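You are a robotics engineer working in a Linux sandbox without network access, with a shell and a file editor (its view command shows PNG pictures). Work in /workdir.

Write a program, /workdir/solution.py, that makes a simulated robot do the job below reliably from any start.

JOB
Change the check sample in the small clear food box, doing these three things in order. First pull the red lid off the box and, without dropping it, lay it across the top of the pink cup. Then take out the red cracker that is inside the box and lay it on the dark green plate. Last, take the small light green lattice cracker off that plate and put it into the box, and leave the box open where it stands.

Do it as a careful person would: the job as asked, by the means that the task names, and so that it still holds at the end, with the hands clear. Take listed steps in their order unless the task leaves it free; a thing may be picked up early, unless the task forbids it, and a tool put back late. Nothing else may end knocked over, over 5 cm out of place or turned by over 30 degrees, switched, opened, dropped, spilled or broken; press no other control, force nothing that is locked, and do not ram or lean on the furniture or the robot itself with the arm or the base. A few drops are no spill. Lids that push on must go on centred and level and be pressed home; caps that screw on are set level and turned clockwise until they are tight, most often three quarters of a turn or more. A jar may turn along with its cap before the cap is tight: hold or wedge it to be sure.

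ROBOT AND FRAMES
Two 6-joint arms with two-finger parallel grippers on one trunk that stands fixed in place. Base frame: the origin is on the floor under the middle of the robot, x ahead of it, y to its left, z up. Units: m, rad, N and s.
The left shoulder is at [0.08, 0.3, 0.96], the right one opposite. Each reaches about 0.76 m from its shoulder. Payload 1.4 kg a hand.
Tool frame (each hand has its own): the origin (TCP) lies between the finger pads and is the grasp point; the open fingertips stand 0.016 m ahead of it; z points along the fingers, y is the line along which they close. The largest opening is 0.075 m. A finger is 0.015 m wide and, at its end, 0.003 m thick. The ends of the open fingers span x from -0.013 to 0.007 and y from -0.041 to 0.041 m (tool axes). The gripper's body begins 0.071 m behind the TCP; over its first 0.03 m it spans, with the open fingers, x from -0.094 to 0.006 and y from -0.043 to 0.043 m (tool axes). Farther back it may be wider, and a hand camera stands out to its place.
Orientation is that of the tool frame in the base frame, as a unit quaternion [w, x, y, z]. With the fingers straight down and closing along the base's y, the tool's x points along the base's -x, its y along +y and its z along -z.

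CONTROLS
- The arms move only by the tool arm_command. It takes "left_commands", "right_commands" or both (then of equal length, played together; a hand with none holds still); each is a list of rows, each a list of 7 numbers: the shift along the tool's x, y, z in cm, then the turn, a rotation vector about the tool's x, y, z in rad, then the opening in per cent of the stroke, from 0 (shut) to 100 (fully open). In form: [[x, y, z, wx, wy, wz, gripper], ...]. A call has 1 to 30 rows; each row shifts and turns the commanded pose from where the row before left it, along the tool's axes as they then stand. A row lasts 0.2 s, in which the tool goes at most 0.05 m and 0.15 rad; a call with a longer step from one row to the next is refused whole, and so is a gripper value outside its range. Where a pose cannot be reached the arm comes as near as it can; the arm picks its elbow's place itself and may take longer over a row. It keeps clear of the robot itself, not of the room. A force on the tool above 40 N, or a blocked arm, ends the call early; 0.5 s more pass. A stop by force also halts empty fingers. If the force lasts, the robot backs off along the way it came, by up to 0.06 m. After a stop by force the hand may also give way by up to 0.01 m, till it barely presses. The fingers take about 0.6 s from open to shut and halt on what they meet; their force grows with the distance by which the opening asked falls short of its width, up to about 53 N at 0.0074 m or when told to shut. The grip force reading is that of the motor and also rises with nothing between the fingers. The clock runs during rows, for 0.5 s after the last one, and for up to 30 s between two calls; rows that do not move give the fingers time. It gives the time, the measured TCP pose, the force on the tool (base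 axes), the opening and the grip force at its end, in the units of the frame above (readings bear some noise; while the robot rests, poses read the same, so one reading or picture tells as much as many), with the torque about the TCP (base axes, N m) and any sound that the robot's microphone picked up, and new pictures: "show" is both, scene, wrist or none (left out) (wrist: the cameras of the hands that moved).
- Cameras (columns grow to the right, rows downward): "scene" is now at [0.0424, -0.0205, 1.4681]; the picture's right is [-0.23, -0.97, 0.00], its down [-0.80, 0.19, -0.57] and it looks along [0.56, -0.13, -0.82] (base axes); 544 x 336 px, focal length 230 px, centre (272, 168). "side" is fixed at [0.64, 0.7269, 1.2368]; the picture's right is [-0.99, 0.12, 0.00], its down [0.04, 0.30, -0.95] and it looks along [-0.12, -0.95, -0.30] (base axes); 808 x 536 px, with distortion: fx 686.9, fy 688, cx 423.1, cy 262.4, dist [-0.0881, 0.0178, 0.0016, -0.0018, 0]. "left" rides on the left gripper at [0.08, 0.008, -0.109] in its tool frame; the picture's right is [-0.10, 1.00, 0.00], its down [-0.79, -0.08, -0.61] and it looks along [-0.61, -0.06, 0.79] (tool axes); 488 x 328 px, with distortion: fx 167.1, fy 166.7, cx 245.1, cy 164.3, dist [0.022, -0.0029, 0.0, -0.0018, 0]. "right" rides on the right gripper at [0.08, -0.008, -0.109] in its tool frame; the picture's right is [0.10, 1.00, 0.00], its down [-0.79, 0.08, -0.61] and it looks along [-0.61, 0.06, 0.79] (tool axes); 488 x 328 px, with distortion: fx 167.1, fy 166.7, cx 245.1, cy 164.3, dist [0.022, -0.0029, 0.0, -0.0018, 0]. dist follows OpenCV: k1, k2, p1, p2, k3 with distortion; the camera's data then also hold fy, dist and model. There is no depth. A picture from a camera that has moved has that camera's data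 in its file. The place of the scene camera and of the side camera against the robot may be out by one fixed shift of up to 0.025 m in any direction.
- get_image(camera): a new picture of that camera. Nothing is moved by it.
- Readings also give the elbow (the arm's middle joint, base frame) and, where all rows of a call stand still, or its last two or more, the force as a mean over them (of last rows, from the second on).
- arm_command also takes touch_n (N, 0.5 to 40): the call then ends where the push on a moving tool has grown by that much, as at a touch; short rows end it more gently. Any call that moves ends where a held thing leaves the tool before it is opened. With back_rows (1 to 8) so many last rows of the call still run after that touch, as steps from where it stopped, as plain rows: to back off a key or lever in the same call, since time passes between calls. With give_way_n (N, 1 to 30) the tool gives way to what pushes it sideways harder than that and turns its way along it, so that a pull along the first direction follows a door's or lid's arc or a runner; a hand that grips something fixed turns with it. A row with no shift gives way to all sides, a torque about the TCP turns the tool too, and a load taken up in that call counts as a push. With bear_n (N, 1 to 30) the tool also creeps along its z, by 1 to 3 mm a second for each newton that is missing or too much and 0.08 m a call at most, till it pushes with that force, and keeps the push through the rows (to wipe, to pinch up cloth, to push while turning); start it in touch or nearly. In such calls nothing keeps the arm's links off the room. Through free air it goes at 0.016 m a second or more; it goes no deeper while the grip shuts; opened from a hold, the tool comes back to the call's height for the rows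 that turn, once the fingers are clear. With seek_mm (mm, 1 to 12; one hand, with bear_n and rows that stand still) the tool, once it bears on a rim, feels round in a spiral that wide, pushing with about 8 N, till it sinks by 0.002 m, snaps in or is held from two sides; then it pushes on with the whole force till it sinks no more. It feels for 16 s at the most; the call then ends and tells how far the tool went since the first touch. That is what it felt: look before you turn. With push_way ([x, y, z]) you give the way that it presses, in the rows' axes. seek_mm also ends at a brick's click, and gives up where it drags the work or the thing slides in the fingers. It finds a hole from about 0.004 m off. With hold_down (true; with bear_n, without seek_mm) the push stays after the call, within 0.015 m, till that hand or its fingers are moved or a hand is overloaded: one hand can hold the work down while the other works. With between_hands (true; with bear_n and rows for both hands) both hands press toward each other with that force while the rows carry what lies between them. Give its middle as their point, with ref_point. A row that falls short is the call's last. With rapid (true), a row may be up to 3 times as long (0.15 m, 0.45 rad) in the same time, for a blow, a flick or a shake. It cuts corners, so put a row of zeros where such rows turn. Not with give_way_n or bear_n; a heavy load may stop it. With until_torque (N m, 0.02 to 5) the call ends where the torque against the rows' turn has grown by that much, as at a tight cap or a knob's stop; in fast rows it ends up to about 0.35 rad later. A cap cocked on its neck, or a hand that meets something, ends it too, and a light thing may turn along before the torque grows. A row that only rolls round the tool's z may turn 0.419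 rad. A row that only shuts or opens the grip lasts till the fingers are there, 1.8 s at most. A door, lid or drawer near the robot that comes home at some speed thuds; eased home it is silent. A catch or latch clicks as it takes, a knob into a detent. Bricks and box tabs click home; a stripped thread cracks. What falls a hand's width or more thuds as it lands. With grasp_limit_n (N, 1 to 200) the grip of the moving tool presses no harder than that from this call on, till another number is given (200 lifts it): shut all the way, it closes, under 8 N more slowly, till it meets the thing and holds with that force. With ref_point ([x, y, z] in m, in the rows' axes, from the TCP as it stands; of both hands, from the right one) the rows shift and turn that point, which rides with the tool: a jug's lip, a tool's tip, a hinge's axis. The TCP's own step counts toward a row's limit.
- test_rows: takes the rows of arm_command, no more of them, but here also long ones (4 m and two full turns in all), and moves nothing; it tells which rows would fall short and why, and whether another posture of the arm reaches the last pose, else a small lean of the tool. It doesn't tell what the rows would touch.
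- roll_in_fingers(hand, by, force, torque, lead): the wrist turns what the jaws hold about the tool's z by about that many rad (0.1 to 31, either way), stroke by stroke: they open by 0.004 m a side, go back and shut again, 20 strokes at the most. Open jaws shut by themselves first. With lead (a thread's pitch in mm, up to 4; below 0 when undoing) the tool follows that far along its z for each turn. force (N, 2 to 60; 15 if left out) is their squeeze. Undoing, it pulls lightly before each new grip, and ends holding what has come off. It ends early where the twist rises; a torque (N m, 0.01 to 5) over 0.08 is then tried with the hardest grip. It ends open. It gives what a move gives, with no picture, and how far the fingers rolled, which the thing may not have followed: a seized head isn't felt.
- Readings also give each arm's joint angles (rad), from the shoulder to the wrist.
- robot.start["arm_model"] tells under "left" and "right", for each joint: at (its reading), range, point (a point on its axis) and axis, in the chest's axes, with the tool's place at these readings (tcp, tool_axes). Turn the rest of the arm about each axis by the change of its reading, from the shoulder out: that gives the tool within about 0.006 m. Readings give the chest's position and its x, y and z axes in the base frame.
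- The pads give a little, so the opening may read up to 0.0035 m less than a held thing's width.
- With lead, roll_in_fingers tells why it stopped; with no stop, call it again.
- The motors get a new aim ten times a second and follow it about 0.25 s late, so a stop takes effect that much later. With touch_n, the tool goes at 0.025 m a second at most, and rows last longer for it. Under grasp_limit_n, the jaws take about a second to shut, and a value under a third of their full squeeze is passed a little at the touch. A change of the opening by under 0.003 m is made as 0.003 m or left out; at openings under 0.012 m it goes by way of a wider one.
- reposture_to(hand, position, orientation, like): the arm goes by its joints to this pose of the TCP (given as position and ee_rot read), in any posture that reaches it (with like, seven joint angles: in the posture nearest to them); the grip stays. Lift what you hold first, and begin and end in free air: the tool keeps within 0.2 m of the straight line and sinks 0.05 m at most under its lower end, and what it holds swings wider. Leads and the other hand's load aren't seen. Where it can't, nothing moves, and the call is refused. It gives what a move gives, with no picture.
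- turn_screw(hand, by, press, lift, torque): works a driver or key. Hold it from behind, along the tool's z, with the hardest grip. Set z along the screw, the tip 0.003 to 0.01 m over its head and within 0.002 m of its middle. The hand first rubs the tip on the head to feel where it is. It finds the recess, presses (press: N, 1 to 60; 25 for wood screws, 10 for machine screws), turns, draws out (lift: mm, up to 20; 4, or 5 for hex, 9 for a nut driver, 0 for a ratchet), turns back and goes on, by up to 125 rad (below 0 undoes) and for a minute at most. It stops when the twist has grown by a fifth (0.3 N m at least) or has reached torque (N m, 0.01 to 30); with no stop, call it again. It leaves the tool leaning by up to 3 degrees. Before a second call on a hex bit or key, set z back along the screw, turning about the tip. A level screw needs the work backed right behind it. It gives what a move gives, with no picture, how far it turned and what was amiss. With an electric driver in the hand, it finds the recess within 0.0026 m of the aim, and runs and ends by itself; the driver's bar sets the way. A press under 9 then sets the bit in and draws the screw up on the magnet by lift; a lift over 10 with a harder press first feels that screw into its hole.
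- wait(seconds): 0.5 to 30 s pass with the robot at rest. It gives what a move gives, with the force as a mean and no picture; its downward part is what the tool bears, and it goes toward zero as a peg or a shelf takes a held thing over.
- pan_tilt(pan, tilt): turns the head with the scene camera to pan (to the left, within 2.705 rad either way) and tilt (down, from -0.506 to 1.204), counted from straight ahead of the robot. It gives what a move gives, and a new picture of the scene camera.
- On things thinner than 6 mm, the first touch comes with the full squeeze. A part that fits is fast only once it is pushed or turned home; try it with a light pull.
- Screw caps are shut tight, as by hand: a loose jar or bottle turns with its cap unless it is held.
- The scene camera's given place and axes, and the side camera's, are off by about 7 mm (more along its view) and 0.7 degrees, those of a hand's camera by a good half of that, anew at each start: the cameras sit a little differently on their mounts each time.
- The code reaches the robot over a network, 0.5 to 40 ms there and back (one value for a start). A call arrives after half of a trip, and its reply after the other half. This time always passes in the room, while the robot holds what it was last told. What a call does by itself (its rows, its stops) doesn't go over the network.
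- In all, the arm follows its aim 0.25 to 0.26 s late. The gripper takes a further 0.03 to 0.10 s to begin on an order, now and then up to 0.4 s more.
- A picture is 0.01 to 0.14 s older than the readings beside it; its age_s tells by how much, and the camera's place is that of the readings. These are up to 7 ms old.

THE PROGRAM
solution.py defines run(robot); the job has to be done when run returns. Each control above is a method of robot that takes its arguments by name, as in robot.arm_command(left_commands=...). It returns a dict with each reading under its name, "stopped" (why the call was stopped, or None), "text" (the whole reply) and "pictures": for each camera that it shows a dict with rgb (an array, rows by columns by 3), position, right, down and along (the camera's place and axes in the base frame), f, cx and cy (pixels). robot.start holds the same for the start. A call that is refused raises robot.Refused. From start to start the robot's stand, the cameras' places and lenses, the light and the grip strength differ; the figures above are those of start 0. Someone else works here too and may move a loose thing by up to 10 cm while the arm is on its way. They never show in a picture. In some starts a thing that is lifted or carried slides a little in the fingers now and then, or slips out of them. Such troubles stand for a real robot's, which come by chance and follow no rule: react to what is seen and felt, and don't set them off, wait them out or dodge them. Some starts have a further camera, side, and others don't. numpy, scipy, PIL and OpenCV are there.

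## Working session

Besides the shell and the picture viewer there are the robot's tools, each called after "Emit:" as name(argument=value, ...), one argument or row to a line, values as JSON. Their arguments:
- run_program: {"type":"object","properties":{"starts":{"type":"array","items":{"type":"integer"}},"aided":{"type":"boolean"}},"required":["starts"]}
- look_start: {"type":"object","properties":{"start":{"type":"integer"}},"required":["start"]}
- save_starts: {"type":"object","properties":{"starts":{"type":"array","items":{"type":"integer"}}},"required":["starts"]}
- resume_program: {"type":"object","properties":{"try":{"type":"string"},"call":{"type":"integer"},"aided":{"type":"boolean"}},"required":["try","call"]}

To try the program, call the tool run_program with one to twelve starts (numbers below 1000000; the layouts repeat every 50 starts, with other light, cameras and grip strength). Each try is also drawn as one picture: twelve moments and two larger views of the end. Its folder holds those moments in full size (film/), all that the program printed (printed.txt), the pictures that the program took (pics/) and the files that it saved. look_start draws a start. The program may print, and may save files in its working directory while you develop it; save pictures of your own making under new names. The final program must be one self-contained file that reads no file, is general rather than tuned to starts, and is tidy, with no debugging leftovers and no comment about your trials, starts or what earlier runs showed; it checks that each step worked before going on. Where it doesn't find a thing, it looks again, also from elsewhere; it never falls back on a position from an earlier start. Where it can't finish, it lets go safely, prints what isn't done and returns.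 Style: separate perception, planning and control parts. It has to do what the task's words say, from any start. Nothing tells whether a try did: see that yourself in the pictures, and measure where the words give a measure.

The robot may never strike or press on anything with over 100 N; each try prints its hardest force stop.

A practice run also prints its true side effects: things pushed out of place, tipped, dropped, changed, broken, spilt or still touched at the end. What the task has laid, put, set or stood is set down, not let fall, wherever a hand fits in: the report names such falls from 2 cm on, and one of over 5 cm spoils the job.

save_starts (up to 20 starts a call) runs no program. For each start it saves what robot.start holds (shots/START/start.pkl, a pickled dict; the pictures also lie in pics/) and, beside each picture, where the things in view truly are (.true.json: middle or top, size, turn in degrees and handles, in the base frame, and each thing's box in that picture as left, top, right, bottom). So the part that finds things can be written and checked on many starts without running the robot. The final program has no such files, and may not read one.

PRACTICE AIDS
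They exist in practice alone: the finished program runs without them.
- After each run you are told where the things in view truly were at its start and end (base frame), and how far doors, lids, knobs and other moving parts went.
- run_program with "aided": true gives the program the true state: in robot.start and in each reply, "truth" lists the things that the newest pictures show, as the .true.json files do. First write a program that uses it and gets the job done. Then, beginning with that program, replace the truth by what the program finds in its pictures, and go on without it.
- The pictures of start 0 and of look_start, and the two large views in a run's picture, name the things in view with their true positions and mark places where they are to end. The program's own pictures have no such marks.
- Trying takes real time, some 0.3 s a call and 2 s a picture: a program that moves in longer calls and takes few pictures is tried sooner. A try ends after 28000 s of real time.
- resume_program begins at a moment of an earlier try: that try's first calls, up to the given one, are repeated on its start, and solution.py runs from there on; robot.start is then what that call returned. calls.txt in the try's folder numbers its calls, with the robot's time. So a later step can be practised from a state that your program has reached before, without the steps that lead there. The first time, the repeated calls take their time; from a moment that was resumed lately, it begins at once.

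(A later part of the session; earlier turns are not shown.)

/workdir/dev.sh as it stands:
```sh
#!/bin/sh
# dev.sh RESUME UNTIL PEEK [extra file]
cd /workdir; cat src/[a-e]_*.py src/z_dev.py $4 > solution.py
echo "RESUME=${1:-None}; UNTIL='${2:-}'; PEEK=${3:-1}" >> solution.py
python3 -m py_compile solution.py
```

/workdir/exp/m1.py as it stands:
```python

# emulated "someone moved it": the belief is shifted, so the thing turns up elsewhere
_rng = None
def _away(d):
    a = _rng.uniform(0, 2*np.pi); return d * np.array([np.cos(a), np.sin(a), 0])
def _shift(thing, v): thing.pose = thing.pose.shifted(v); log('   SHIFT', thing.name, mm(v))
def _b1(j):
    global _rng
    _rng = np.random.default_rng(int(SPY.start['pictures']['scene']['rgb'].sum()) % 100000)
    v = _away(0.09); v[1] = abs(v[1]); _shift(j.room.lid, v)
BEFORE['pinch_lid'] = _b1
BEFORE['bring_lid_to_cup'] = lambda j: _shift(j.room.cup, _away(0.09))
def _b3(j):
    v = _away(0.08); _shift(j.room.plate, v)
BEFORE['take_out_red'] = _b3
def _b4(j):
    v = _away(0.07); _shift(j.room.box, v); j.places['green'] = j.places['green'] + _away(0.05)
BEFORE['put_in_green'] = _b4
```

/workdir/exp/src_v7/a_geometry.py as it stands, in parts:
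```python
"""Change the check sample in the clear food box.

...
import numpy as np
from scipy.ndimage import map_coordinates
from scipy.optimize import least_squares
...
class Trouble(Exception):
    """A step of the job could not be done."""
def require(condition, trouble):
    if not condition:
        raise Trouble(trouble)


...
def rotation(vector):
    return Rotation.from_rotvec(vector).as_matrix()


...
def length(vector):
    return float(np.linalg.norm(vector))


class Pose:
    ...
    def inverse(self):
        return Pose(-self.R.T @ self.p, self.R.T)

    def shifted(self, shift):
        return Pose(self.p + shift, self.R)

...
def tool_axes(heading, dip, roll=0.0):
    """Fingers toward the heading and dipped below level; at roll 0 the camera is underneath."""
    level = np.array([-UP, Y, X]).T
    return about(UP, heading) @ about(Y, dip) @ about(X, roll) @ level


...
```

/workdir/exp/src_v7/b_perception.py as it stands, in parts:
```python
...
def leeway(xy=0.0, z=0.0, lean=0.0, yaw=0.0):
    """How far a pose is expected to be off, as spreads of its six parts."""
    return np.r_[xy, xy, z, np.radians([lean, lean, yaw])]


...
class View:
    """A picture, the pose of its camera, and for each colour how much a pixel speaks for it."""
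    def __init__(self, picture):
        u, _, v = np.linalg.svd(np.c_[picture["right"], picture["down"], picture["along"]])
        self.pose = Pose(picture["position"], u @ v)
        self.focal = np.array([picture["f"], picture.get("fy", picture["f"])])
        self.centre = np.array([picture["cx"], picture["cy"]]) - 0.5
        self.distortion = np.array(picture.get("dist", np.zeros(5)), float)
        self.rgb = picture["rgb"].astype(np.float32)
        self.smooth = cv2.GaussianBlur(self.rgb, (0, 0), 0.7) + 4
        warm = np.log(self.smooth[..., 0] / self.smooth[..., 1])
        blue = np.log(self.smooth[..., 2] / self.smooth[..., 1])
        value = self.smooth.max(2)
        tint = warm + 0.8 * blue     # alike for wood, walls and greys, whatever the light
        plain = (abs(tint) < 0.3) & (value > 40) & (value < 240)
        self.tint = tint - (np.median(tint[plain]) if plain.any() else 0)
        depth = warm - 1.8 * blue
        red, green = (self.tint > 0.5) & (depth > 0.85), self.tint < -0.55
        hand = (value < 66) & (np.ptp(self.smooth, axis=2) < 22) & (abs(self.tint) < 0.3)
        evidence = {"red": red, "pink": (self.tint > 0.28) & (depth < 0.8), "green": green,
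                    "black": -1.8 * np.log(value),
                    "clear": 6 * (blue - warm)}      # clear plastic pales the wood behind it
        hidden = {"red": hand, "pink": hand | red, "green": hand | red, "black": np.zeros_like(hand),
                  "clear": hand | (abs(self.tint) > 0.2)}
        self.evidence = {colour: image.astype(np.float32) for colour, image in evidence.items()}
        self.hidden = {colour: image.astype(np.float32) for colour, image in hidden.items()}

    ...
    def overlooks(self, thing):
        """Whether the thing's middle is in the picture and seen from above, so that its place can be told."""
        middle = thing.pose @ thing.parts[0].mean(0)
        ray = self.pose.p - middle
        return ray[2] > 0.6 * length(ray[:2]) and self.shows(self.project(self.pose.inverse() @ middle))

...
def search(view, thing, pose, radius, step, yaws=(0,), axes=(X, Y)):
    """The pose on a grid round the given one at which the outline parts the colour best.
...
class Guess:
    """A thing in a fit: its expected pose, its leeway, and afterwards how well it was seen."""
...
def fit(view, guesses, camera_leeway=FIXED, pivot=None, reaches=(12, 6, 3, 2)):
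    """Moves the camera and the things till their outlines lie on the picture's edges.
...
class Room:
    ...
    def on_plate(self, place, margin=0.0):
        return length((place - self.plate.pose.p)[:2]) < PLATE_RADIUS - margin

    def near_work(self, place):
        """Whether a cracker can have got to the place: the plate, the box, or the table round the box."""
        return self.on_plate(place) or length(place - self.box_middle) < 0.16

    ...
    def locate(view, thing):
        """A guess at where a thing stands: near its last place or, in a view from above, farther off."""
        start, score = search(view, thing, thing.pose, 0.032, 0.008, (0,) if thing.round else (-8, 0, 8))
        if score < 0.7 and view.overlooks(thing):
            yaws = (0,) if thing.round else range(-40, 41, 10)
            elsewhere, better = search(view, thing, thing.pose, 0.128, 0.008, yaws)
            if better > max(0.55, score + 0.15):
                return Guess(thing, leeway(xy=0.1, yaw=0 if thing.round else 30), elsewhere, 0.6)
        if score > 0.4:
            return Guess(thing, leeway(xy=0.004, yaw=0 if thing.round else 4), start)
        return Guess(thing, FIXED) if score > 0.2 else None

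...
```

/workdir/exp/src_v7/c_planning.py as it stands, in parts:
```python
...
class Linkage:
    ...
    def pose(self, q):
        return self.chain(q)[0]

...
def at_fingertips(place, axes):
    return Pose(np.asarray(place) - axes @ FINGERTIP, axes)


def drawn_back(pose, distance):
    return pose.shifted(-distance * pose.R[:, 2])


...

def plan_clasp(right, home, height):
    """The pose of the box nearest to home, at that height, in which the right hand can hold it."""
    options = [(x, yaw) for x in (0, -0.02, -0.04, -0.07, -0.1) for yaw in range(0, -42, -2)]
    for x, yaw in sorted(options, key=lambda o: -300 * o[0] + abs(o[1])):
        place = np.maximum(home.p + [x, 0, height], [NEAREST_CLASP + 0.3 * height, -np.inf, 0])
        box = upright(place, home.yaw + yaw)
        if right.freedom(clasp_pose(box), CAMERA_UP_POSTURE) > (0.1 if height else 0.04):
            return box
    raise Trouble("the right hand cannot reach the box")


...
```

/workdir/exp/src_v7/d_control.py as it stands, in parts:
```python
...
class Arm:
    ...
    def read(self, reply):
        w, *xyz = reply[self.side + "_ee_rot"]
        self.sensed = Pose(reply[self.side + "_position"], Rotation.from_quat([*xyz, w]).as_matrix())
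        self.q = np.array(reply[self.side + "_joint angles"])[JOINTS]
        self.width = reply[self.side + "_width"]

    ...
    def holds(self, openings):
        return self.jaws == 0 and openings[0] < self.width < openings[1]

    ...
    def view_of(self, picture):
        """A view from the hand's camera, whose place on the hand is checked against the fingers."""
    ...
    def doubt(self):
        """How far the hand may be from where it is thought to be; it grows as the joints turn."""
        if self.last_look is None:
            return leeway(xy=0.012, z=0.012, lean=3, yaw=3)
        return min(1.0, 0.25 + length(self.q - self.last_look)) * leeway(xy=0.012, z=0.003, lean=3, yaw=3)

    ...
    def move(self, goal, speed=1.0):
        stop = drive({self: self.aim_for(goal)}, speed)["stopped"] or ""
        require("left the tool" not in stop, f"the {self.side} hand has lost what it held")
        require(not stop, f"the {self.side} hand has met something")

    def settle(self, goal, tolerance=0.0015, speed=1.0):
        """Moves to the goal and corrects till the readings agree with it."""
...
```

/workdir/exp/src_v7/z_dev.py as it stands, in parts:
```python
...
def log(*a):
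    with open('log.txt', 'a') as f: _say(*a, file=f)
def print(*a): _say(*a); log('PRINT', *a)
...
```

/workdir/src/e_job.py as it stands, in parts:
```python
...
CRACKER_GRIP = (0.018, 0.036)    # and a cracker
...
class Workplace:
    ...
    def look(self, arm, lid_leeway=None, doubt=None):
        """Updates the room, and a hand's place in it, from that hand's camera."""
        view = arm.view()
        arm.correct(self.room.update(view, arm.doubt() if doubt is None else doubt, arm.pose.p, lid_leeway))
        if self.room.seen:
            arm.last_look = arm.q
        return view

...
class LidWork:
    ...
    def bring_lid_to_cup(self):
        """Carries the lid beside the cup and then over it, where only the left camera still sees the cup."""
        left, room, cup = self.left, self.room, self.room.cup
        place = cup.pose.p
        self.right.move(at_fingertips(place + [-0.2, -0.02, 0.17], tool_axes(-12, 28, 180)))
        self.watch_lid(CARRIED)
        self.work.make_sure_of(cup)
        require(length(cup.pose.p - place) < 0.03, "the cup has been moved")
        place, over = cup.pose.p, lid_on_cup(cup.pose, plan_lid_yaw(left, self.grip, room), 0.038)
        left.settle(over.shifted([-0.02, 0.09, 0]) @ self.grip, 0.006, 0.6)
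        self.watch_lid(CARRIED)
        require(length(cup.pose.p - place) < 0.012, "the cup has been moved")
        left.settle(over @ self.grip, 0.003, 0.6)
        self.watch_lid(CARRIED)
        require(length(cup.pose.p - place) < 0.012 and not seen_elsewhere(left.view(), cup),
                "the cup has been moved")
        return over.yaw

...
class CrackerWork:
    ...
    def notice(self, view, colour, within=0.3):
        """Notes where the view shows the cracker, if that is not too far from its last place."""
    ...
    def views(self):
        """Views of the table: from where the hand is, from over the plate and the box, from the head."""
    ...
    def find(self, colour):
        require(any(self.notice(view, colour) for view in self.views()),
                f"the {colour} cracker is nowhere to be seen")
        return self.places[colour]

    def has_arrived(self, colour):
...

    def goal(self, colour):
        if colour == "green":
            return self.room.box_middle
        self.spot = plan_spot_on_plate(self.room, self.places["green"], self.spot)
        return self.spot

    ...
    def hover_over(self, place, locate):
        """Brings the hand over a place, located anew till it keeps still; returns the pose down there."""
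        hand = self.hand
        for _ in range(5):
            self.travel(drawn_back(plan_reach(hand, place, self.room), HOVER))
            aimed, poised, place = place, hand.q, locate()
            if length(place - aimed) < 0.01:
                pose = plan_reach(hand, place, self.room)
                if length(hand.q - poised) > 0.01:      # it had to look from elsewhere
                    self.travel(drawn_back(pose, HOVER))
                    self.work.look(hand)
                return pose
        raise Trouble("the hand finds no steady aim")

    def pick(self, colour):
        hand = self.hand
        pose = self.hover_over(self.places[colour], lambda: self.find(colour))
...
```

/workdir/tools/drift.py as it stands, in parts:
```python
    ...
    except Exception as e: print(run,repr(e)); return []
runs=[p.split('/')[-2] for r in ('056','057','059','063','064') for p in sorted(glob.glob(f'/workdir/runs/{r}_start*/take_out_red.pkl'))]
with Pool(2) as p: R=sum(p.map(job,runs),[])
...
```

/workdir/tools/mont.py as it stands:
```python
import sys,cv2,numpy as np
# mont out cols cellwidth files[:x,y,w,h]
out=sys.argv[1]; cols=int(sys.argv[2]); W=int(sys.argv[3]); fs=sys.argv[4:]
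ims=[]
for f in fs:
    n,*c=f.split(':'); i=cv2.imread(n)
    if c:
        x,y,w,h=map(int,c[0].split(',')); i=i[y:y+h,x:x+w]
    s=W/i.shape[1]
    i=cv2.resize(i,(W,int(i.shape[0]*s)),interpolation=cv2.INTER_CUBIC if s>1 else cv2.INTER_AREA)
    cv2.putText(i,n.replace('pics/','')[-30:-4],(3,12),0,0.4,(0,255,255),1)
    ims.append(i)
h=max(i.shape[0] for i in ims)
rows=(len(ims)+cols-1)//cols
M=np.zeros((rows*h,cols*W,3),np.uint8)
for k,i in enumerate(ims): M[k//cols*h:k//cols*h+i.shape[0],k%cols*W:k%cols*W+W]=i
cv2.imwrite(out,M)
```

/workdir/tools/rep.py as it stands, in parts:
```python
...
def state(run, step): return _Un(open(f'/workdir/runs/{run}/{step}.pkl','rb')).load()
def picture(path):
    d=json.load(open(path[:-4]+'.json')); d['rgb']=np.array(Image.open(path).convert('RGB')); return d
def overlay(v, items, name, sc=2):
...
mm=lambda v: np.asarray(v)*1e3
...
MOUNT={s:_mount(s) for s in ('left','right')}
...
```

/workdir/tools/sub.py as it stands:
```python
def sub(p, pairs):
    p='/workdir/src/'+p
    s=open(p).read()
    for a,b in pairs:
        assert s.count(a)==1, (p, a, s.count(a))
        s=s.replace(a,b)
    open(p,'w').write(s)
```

```bash
cd /workdir && python3 tools/mont.py /tmp/m.jpg 2 800 runs/066_start17/o084.jpg runs/066_start17/o093.jpg runs/066_start17/o101.jpg runs/066_start16/o073.jpg; for s in 14 18; do echo "#### $s"; grep -h "look\|==\|SHIFT\|PRINT\|spot\|!\|jaws" runs/066_start$s/log.txt | sed -n '/== put_in_green/,$p' | sed -e 's/ look / /' -e 's/food box/ /' -e 's/  */ /g' | cut -c1-170 | head -32; done
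```

```text
#### 14
== put_in_green call 172 t 196.9
 SHIFT clear box [ 25.5 -65.2 0. ]
[174] l err [ 6.3 26.7 -10.8] [ 0.5 1.9 -2.2] seen lp box [529.3 22.3 794.2] y-16.9 plate [ 514. -114.8] tip [447.5 -65.8 882.2] *[497 71 830] y-16 t0
 spot green True [ 515.2 -116.5 800.2] green*[ 510 -130 814] y-90 t0
[176] l err [ 6.6 26.2 -12.4] [ 0.8 2.1 -1.8] seen lp box [529.3 22.3 794.2] y-16.9 plate [ 514.5 -114.5] tip [472.9 -87.2 875.6] *[497 71 830] y-16 t0
 spot green True [ 517.1 -116.2 800.2] green*[ 510 -130 814] y-90 t0
[178] l err [ 6.1 24.9 -12.4] [ 0.8 1.9 -1.8] seen lp box [529.3 22.3 794.2] y-16.9 plate [ 515.8 -113.5] tip [483.1 -95.2 861.2] *[497 71 830] y-16 t0
 spot green True [ 518.3 -114.4 800.2] green*[ 510 -130 814] y-90 t0
[180] l err [ 5.1 25.2 -12.9] [ 0.7 1.9 -1.2] seen lp box [529.3 22.3 794.2] y-16.9 plate [ 514.4 -113.8] tip [ 506.9 -106.9 818.1] *[497 71 830] y-16 t0
 spot green True [ 513.1 -117.1 800.2] green*[ 510 -130 814] y-90 t0
[188] jaws l 0.026
[191] l err [ 7.7 22.7 -5.2] [-0.3 2.2 -1.4] seen lp box [529.3 22.3 794.2] y-16.9 plate [ 514.4 -113.8] tip [524.3 54. 892.9] *[497 71 830] y-16 t0
[195] l err [ 5.7 25. -6.3] [-0. 1.9 -0.9] seen lp box [529.3 22.3 794.2] y-16.9 plate [ 514.4 -113.8] tip [521.9 51.2 864.5] *[497 71 830] y-16 t0
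 ![205] left hand out of reach, approached as far as the arm can: row 1 (row 1: the arm can't take that pose from this posture; short by 0.0 m and 0.052 rad)
[205] jaws l 0.04
[207] l err [ 2.7 21.6 -7.1] [-0.2 1.5 -0.6] seen blp box [499.1 43.8 794.2] y-31.6 plate [ 514.4 -113.8] tip [518.9 57.1 892.3] *[496 29 830] y-32 t0
 spot green False [529.3 22.3 798.2] green*[523 -13 812] y-151 t0
[215] l err [ 4.4 22. -7.4] [-0.9 1.6 -0.4] seen blp box [499.8 43.6 794.2] y-32.6 plate [ 514.2 -114.8] tip [512.8 85.6 908.4] *[496 29 830] y-32 t0
 spot green False [529.3 22.3 798.2] green*[523 -13 812] y-151 t0
[223] l err [ 2.9 20.7 -9.9] [ 1.1 2.2 -0.5] seen blp box [501.5 44. 794.2] y-32.1 plate [ 513.8 -116.6] tip [446.6 -67.3 901.5] *[496 29 830] y-32 t0
 spot green False [529.3 22.3 798.2] green*[523 -13 812] y-151 t0
[231] l err [ 5.4 22.2 -6.8] [-0.4 1.9 -0.7] seen blp box [502.5 43.1 794.2] y-32.3 plate [ 514.7 -116.1] tip [467.8 66.8 945.2] *[496 29 830] y-32 t0
 spot green True [530.5 0.1 798.2] green*[523 -13 812] y-151 t0
== check_all call 232 t 276.3
[240] l err [ 5.5 21.4 -6.5] [-0.3 1.9 -0.8] seen blp box [503.3 43.2 794.2] y-32.2 plate [ 515.4 -115.4] tip [466.9 63.4 950.5] *[496 29 830] y-32 t0
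 spot red True [473.2 -91.4 802.6] red*[ 466 -106 814] y-73 t0
[241] l err [ 5.9 21. -6.4] [-0.2 1.9 -0.7] seen blp box [503.8 43. 794.2] y-32.1 plate [ 515.6 -114.5] tip [467.3 63.1 950.6] *[496 29 830] y-32 t0
 spot green True [531.6 0.2 798.2] green*[523 -13 812] y-151 t0
PRINT The lid lies on the cup, the red cracker on the plate, the green one in the open box.
#### 18
== put_in_green call 158 t 178.4
 SHIFT clear box [70. 1.6 0. ]
[160] l err [-6.3 19.8 11.5] [ 3.7 -0.9 1.3] seen blp box [501.6 49.7 814.3] y-13.9 plate [ 503.4 -164. ] tip [445.1 -25.3 915. ] *[504 33 830] y-13 t0
 spot green True [ 503.7 -156.6 820.3] green*[ 512 -185 814] y-90 t0
[166] l err [-7.5 19.4 7.3] [2.1 0. 1.1] seen lp box [501.6 49.7 814.3] y-13.9 plate [ 502.2 -164.5] tip [ 462.4 -112.9 886.4] *[504 33 830] y-13 t0
 spot green False [ 503.7 -156.6 820.3] green*[ 512 -185 814] y-90 t0
[168] l err [-7.2 20.3 7.5] [ 2.1 -0.1 1.7] seen blp box [501.6 49.7 814.3] y-13.9 plate [ 502.1 -164.3] tip [442.7 -98.3 916.1] *[504 33 830] y-13 t0
 spot green False [ 503.7 -156.6 820.3] green*[ 512 -185 814] y-90 t0
[170] l err [-5.2 20.7 11.9] [4.2 0.1 0.9] seen blp box [500.8 48.5 814.3] y-13.7 plate [ 502.1 -164.3] tip [515.8 100.6 946.5] *[504 33 830] y-13 t0
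 spot green False [ 503.7 -156.6 820.3] green*[ 512 -185 814] y-90 t0
[172] l err [-3.8 19.7 14.7] [3.8 0.1 1.8] seen blp box [501.2 48.5 814.3] y-14.1 plate [ 502.5 -164.1] tip [475.7 61.6 977.5] *[504 33 830] y-13 t0
 spot green True [ 507.2 -158.8 820.3] green*[ 512 -185 814] y-90 t0
[174] l err [-6.7 20.2 7.4] [ 2.1 -0.1 1.8] seen p box [501.2 48.5 814.3] y-14.1 plate [ 502.8 -164.1] tip [ 463.9 -112.9 880.2] *[504 33 830] y-13 t0
[177] l err [-7.3 18.8 6.6] [ 2. -0.2 1.6] seen lp box [501.2 48.5 814.3] y-14.1 plate [ 504.4 -163.5] tip [ 475.9 -125.4 874.9] *[504 33 830] y-13 t0
 spot green False [ 507.2 -158.8 820.3] green*[ 512 -185 814] y-90 t0
[181] l err [-7.3 19. 5.2] [ 2.3 -0. 1.5] seen p box [501.2 48.5 814.3] y-14.1 plate [ 504.4 -163.6] tip [ 497.9 -148.3 834.8] *[504 33 830] y-13 t0
 spot green False [ 507.2 -158.8 820.3] green*[ 512 -185 814] y-90 t0
[189] jaws l 0.0
PRINT Trying again: the fingers have missed the green cracker.
[190] jaws l 0.0426
[196] r err [-8.3 5.3 9.1] [-0.7 5.4 -3.4] seen blp box [501.1 50.1 814.3] y-13.6 plate [ 505.9 -168.5] tip [ 465.1 -173.4 988.9] *[504 33 830] y-13 t0
[199] r err [-8.2 5.7 8.7] [-0.4 5.8 -3.8] seen blp box [501.1 50.1 814.3] y-13.6 plate [ 505.6 -168.2] tip [ 498. -188.6 904.4] *[504 33 830] y-13 t0
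 spot green True [ 525.8 -194.6 821.4] green*[ 529 -203 814] y-113 t0
[201] r err [-9.3 7.1 9. ] [ 0.1 5.7 -3.8] seen blp box [501.1 50.1 814.3] y-13.6 plate [ 505.2 -169.1] tip [ 516.6 -223.2 910.9] *[504 33 830] y-13 t0
 spot green True [ 524. -189.2 820.9] green*[ 529 -203 814] y-113 t0
[203] r err [-9.7 4.5 9.2] [-0.1 5.7 -3.9] seen blp box [501.1 50.1 814.3] y-13.6 plate [ 504.6 -169.1] tip [ 517.8 -216.3 890.3] *[504 33 830] y-13 t0
 spot green True [ 523.5 -189.4 820.9] green*[ 529 -203 814] y-113 t0
[205] r err [-9.7 2.1 9.4] [-0.3 5.5 -4. ] seen blp box [501.1 50.1 814.3] y-13.6 plate [ 504.5 -169.8] tip [ 521.9 -196.7 842.2] *[504 33 830] y-13 t0
 spot green True [ 525.6 -196.4 821.5] green*[ 529 -203 814] y-113 t0
[211] jaws r 0.0266
[214] r err [-4.2 -2.2 5.5] [-2.4 5.9 -3.7] seen bl box [501.5 50.1 814.3] y-13.9 plate [ 504.5 -169.8] tip [500. 7.9 900.2] *[504 33 830] y-13 t0
[221] r err [-7.5 -2.5 4.1] [-2.1 5.5 -4.2] seen bl box [499.6 50.7 814.3] y-14.4 plate [ 504.5 -169.8] tip [491.9 27.2 884.2] *[504 33 830] y-13 t0
```

View /tmp/m.jpg

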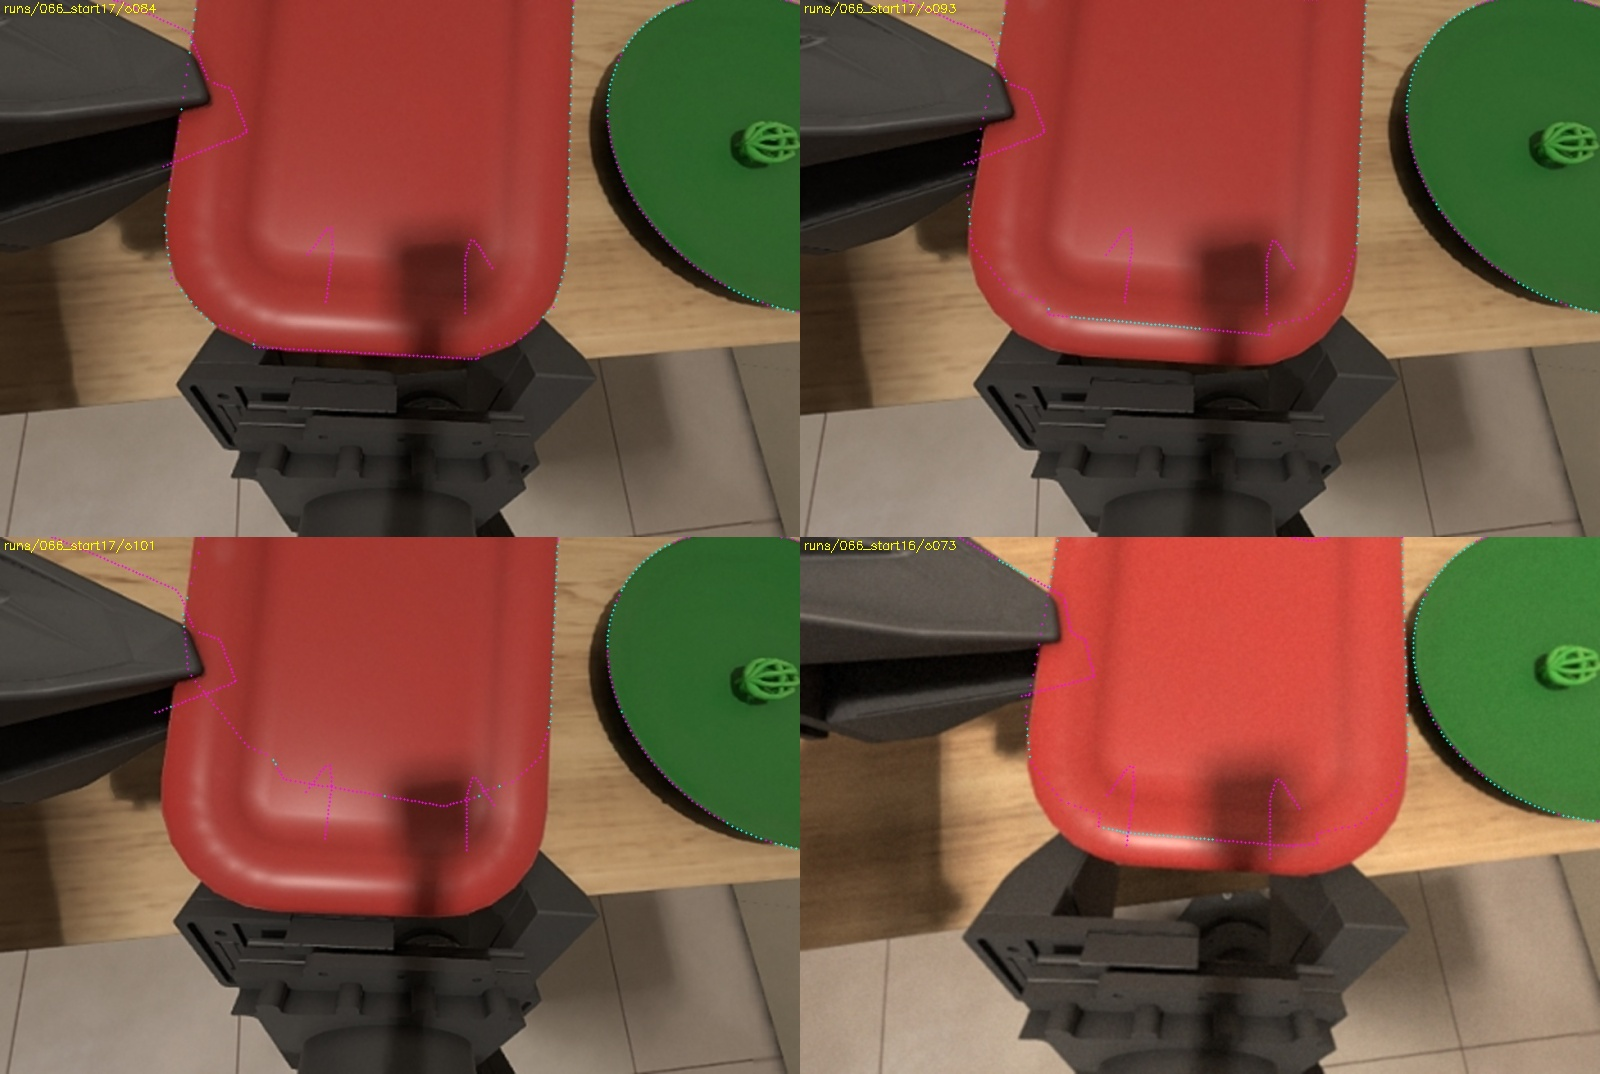

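```bash
cd /workdir && cat >> tools/rep.py <<'EOF'
def all_looks(run):
    """(call, side, picture path, log text) for all looks of the hands."""
    looks=re.findall(r'^\[(\d+)\] look (\w)(.*)$', open(f'/workdir/runs/{run}/log.txt').read(), re.M)
    calls=[int(l.split()[0]) for l in open(f'/workdir/runs/{run}/calls.txt') if 'get_image' in l or 'pan_tilt' in l]
    pics=[p for p in sorted(glob.glob(f'/workdir/runs/{run}/pics/*.png')) if not os.path.basename(p).startswith('000')]
    assert len(pics)==len(calls),(run,len(pics),len(calls))
    at=dict(zip(calls,pics))
    return [(int(n),at[int(n)].split('_')[-1][:-4],at[int(n)],t) for n,s,t in looks]
EOF
cat > /tmp/t.py <<'EOF'
exec(open('/workdir/tools/rep.py').read())
from scipy.ndimage import binary_fill_holes
for run,n in (('066_start17',93),('066_start17',101),('066_start16',73)):
    p=[l for l in all_looks(run) if l[0]==n][0][2]; v=View(picture(p))
    red=v.evidence['red']>0; f=binary_fill_holes(red)
    im=np.zeros(red.shape+(3,),np.uint8); im[v.hidden['red']>0]=(90,90,90); im[f]=(0,255,255); im[red]=(0,0,200)
    cv2.imwrite(f'/tmp/e_{run[-2:]}_{n}.jpg',im)
EOF
python3 /tmp/t.py;  python3 tools/mont.py /tmp/m.jpg 3 488 /tmp/e_17_93.jpg /tmp/e_17_101.jpg /tmp/e_16_73.jpg
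```

```text
(no output)
```

View /tmp/m.jpg

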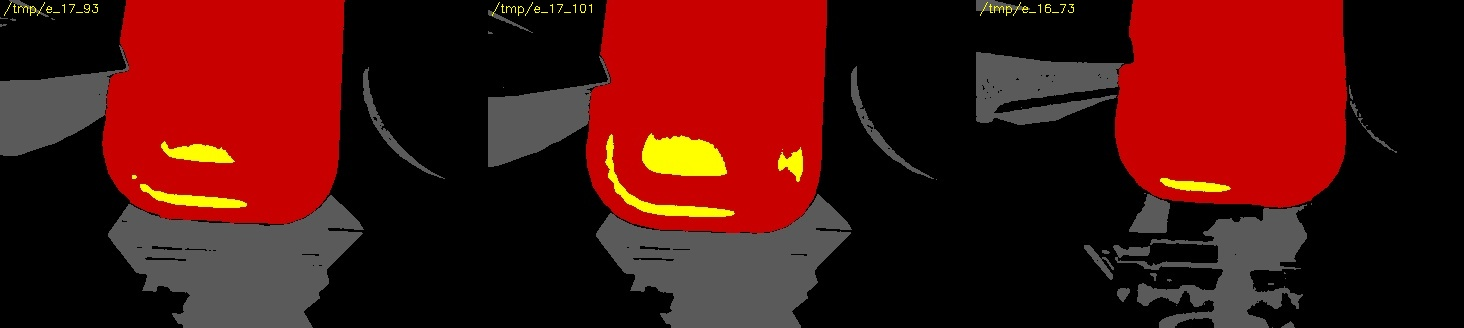

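```bash
cd /workdir && cat > /tmp/t.py <<'EOF'
exec(open('/workdir/tools/rep.py').read())
run='066_start14'
A0,_=state(run,'find_things')
for s in MOUNT: MOUNT[s]=getattr(A0['Workplace'],s).sensed.inverse() @ View(picture(f'/workdir/runs/{run}/pics/000_{s}.png')).pose
A,_=state(run,'put_in_green'); w=A['Workplace']; room=w.room; true=room.box.pose
room.box.pose=true.shifted([0.0255,-0.0652,0])
for n,side,p,t in all_looks(run):
    if n in (191,195):
        arm=getattr(w,side); pic=picture(p); arm.sensed=View(pic).pose @ MOUNT[side].inverse()
        arm.shift=np.array([7.7,22.7,-5.2])*1e-3; arm.twist=rotation(np.radians([-0.3,2.2,-1.4]))
        v=arm.view_of(pic); b=room.box
        near=search(v,b,b.pose,0.032,0.008,(-8,0,8)); far=search(v,b,b.pose,0.128,0.008,range(-40,41,10))
        print(n,v.overlooks(b),'near',mm(near[0].p-true.p),near[1],'far',mm(far[0].p-true.p),far[1], 'at true',search(v,b,true,0.008,0.004)[1])
        g=Guess(b,leeway(xy=0.1,yaw=30),far[0],0.6); fit(v,[g],arm.doubt(),arm.pose.p); print('   support',g.support,mm(g.pose.p-true.p))
        overlay(v,[(b,g.pose)],f'/tmp/v_{n}.jpg')
EOF
python3 /tmp/t.py; python3 tools/mont.py /tmp/m.jpg 2 700 runs/066_start14/o191.jpg /tmp/v_191.jpg
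```

```text
191 True near [ 57.5 -33.2   0. ] 0.31176120623895165 far [ 1.5 -1.2  0. ] 0.6748838924114903 at true 0.7668745240499807
   support 0.6595744680851063 [ 3.1 -0.2  0. ]
195 True near [ 41.5 -33.2   0. ] 0.35318605546910375 far [ 1.5 -1.2  0. ] 0.6842886480435728 at true 0.6741146114260651
   support 0.5891891891891892 [ 2.7 -3.7  0. ]
```

View /tmp/m.jpg

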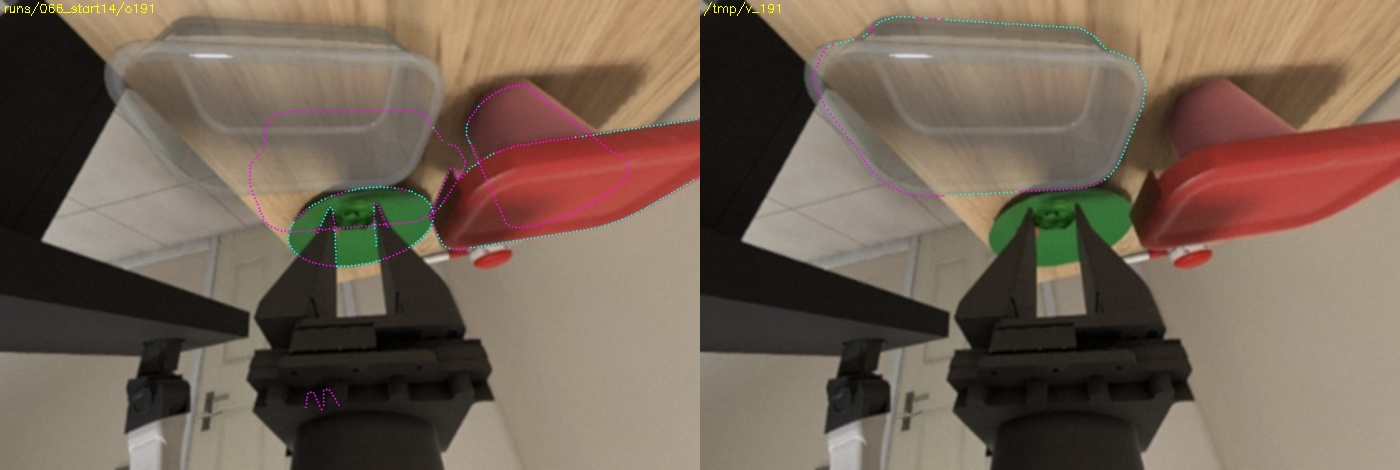

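```bash
cd /workdir && python3 - <<'EOF'
import sys; sys.path.insert(0,'tools')
from sub import sub
sub('a_geometry.py', [('from scipy.ndimage import map_coordinates','from scipy.ndimage import binary_fill_holes, map_coordinates')])
sub('b_perception.py', [('''        red, green = (self.tint > 0.5) & (depth > 0.85), self.tint < -0.55
''','''        red = binary_fill_holes((self.tint > 0.5) & (depth > 0.85))     # highlights leave holes
        green = binary_fill_holes(self.tint < -0.55)
'''),
('elsewhere, 0.6)','elsewhere, 0.5)'),
('''    def near_work(self, place):
''','''    def vessel_at(self, place):
        return self.plate if self.on_plate(place) else self.box

    def near_work(self, place):
''')])
sub('c_planning.py', [('''def plan_clasp(right, home, height):
''','''def plan_cup_lookout(cup, home):
    """The right hand overlooking the cup, clear of the lid's way from the box at its home."""
    place = np.minimum(cup.p + [-0.2, -0.02, 0.17], home.p + [-0.04, -0.1, 0.17])
    return at_fingertips(place, tool_axes(-12, 28, 180))


def plan_clasp(right, home, height):
''')])
sub('e_job.py', [('''        self.right.move(at_fingertips(place + [-0.2, -0.02, 0.17], tool_axes(-12, 28, 180)))
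''','''        self.right.move(plan_cup_lookout(cup.pose, self.home))
'''),
('''        require(any(self.notice(view, colour) for view in self.views()),
                f"the {colour} cracker is nowhere to be seen")
        return self.places[colour]
''','''        """Where the cracker lies, from a view that also shows the plate or the box there."""
        for view in self.views():
            if self.notice(view, colour) and self.room.vessel_at(self.places[colour]) in self.room.seen:
                return self.places[colour]
        raise Trouble(f"the {colour} cracker is nowhere to be seen")
'''),
('''    def goal(self, colour):
''','''    def find_goal(self, colour):
        """Where the held cracker is to go, from a view that shows the plate or the box."""
        require(self.hand.holds(CRACKER_GRIP), f"the {colour} cracker has slipped from the fingers")
        vessel = self.room.vessel_at(self.goal(colour))
        for view in self.views():
            if colour == "red":
                self.notice(view, "green", 0.11)
            if vessel in self.room.seen:
                return self.goal(colour)
        raise Trouble(f"the {vessel.name} is not in sight")

    def goal(self, colour):
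'''),
('''        hand = self.hand

        def look_ahead():
            require(hand.holds(CRACKER_GRIP), f"the {colour} cracker has slipped from the fingers")
            view = self.work.look(hand)
            if colour == "red":
                self.notice(view, "green", 0.11)
            return self.goal(colour)

        pose = self.hover_over(self.goal(colour), look_ahead)
        place = self.goal(colour)
        hand.settle(drawn_back(pose, 0.07), 0.002, 0.6)
        require(length(look_ahead() - place) < 0.02, f"the place for the {colour} cracker has moved")
''','''        hand = self.hand
        pose = self.hover_over(self.goal(colour), lambda: self.find_goal(colour))
        place = self.goal(colour)
        hand.settle(drawn_back(pose, 0.07), 0.002, 0.6)
        view = self.work.look(hand)
        if colour == "red":
            self.notice(view, "green", 0.11)
        require(hand.holds(CRACKER_GRIP), f"the {colour} cracker has slipped from the fingers")
        require(length(self.goal(colour) - place) < 0.02, f"the place for the {colour} cracker has moved")
''')])
EOF
sed -i "s/'063','064')/'063','064','065')/" tools/drift.py; python3 tools/drift.py new; NOISE=0.7 python3 tools/drift.py newn; awk 'length>110' src/[a-e]*.py
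```

```text
591 looks; jumps [ 1.1  3.3  6.3 12.4] >15mm 0 >25mm 0 lid-cup [1.3 2.4 3.  3. ] near seen 1.0

z scatter [1.  4.3 6.3 7.4 9.9]
591 looks; jumps [ 1.9  4.3  9.7 46. ] >15mm 3 >25mm 1 lid-cup [1.3 2.4 4.2 4.2] near seen 1.0
235/113:box25@box 319/115:ate46@box
z scatter [ 1.   4.5  6.4  8.  10.2]
```

```bash
cd /workdir && cat > tools/liderr.py <<'EOF'
import sys,re,glob,numpy as np
np.set_printoptions(precision=1,suppress=True)
tot=bad=0
for d in sorted(sum((glob.glob(f'/workdir/runs/{r}_start*') for r in sys.argv[1:]), [])):
    L=open(d+'/log.txt').read()
    if '== lift_box' not in L: continue
    L=L[L.index('== lift_box'):].split('== take_out_red')[0]
    R=re.findall(r'^\[(\d+)\] look r .*? lid \[(.*?)\] y(\S+) t(\S+) .*lid\*\[(.*?)\] y(\S+) t(\S+)',L,re.M)
    if not R: continue
    E=np.array([np.array(r[1].split(),float)-np.array(r[4].split(),float) for r in R]); E-=np.median(E,0)
    B=[(r[0],e) for r,e in zip(R,E) if np.linalg.norm(e)>5]
    tot+=len(R); bad+=len(B)
    if B: print(d.split('/')[-1],' '.join(f'{n}:{e}' for n,e in B)[:200])
print(tot,'looks',bad,'off by >5 mm')
EOF
python3 tools/liderr.py 051 054 056 057 060 063 066; ./dev.sh None "" 1 exp/m1.py
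```

```text
056_start19 105:[ 1.  -3.6 -3.9] 113:[ 1.  -2.9 -4.3]
056_start20 66:[-4.2 -4.6 -3.9] 69:[ 2.2 -6.6 -3.1] 78:[-1.  -7.9 -5.1] 86:[ 3.2 -7.7 -4.9]
057_start22 99:[ 3.8  2.1 -4.8]
057_start23 101:[2.4 7.2 2.2]
057_start24 42:[ 9.  -1.   2.9]
066_start14 117:[ 8.2  0.6 -1.3]
066_start15 97:[ 2.4 -4.   3.4] 108:[-3.7 18.1  7.3] 134:[  14.1 -136.5   83.8] 136:[  15.1 -139.7   38.3]
066_start16 73:[ 6.  -1.9  0.3] 107:[ 38.8 -72.7  49.1]
066_start17 58:[-6.5  0.5 -0.5] 62:[-6.   0.6  0.7] 64:[-6.1  0.6  0.7] 77:[-6.6  1.6  0.5] 81:[-5.7  0.1  0.7] 84:[-5.9  0.5 -0.9] 101:[ 24.4 -10.4  -0.6]
066_start18 83:[ 5.1 -2.2  1.3]
419 looks 24 off by >5 mm
```

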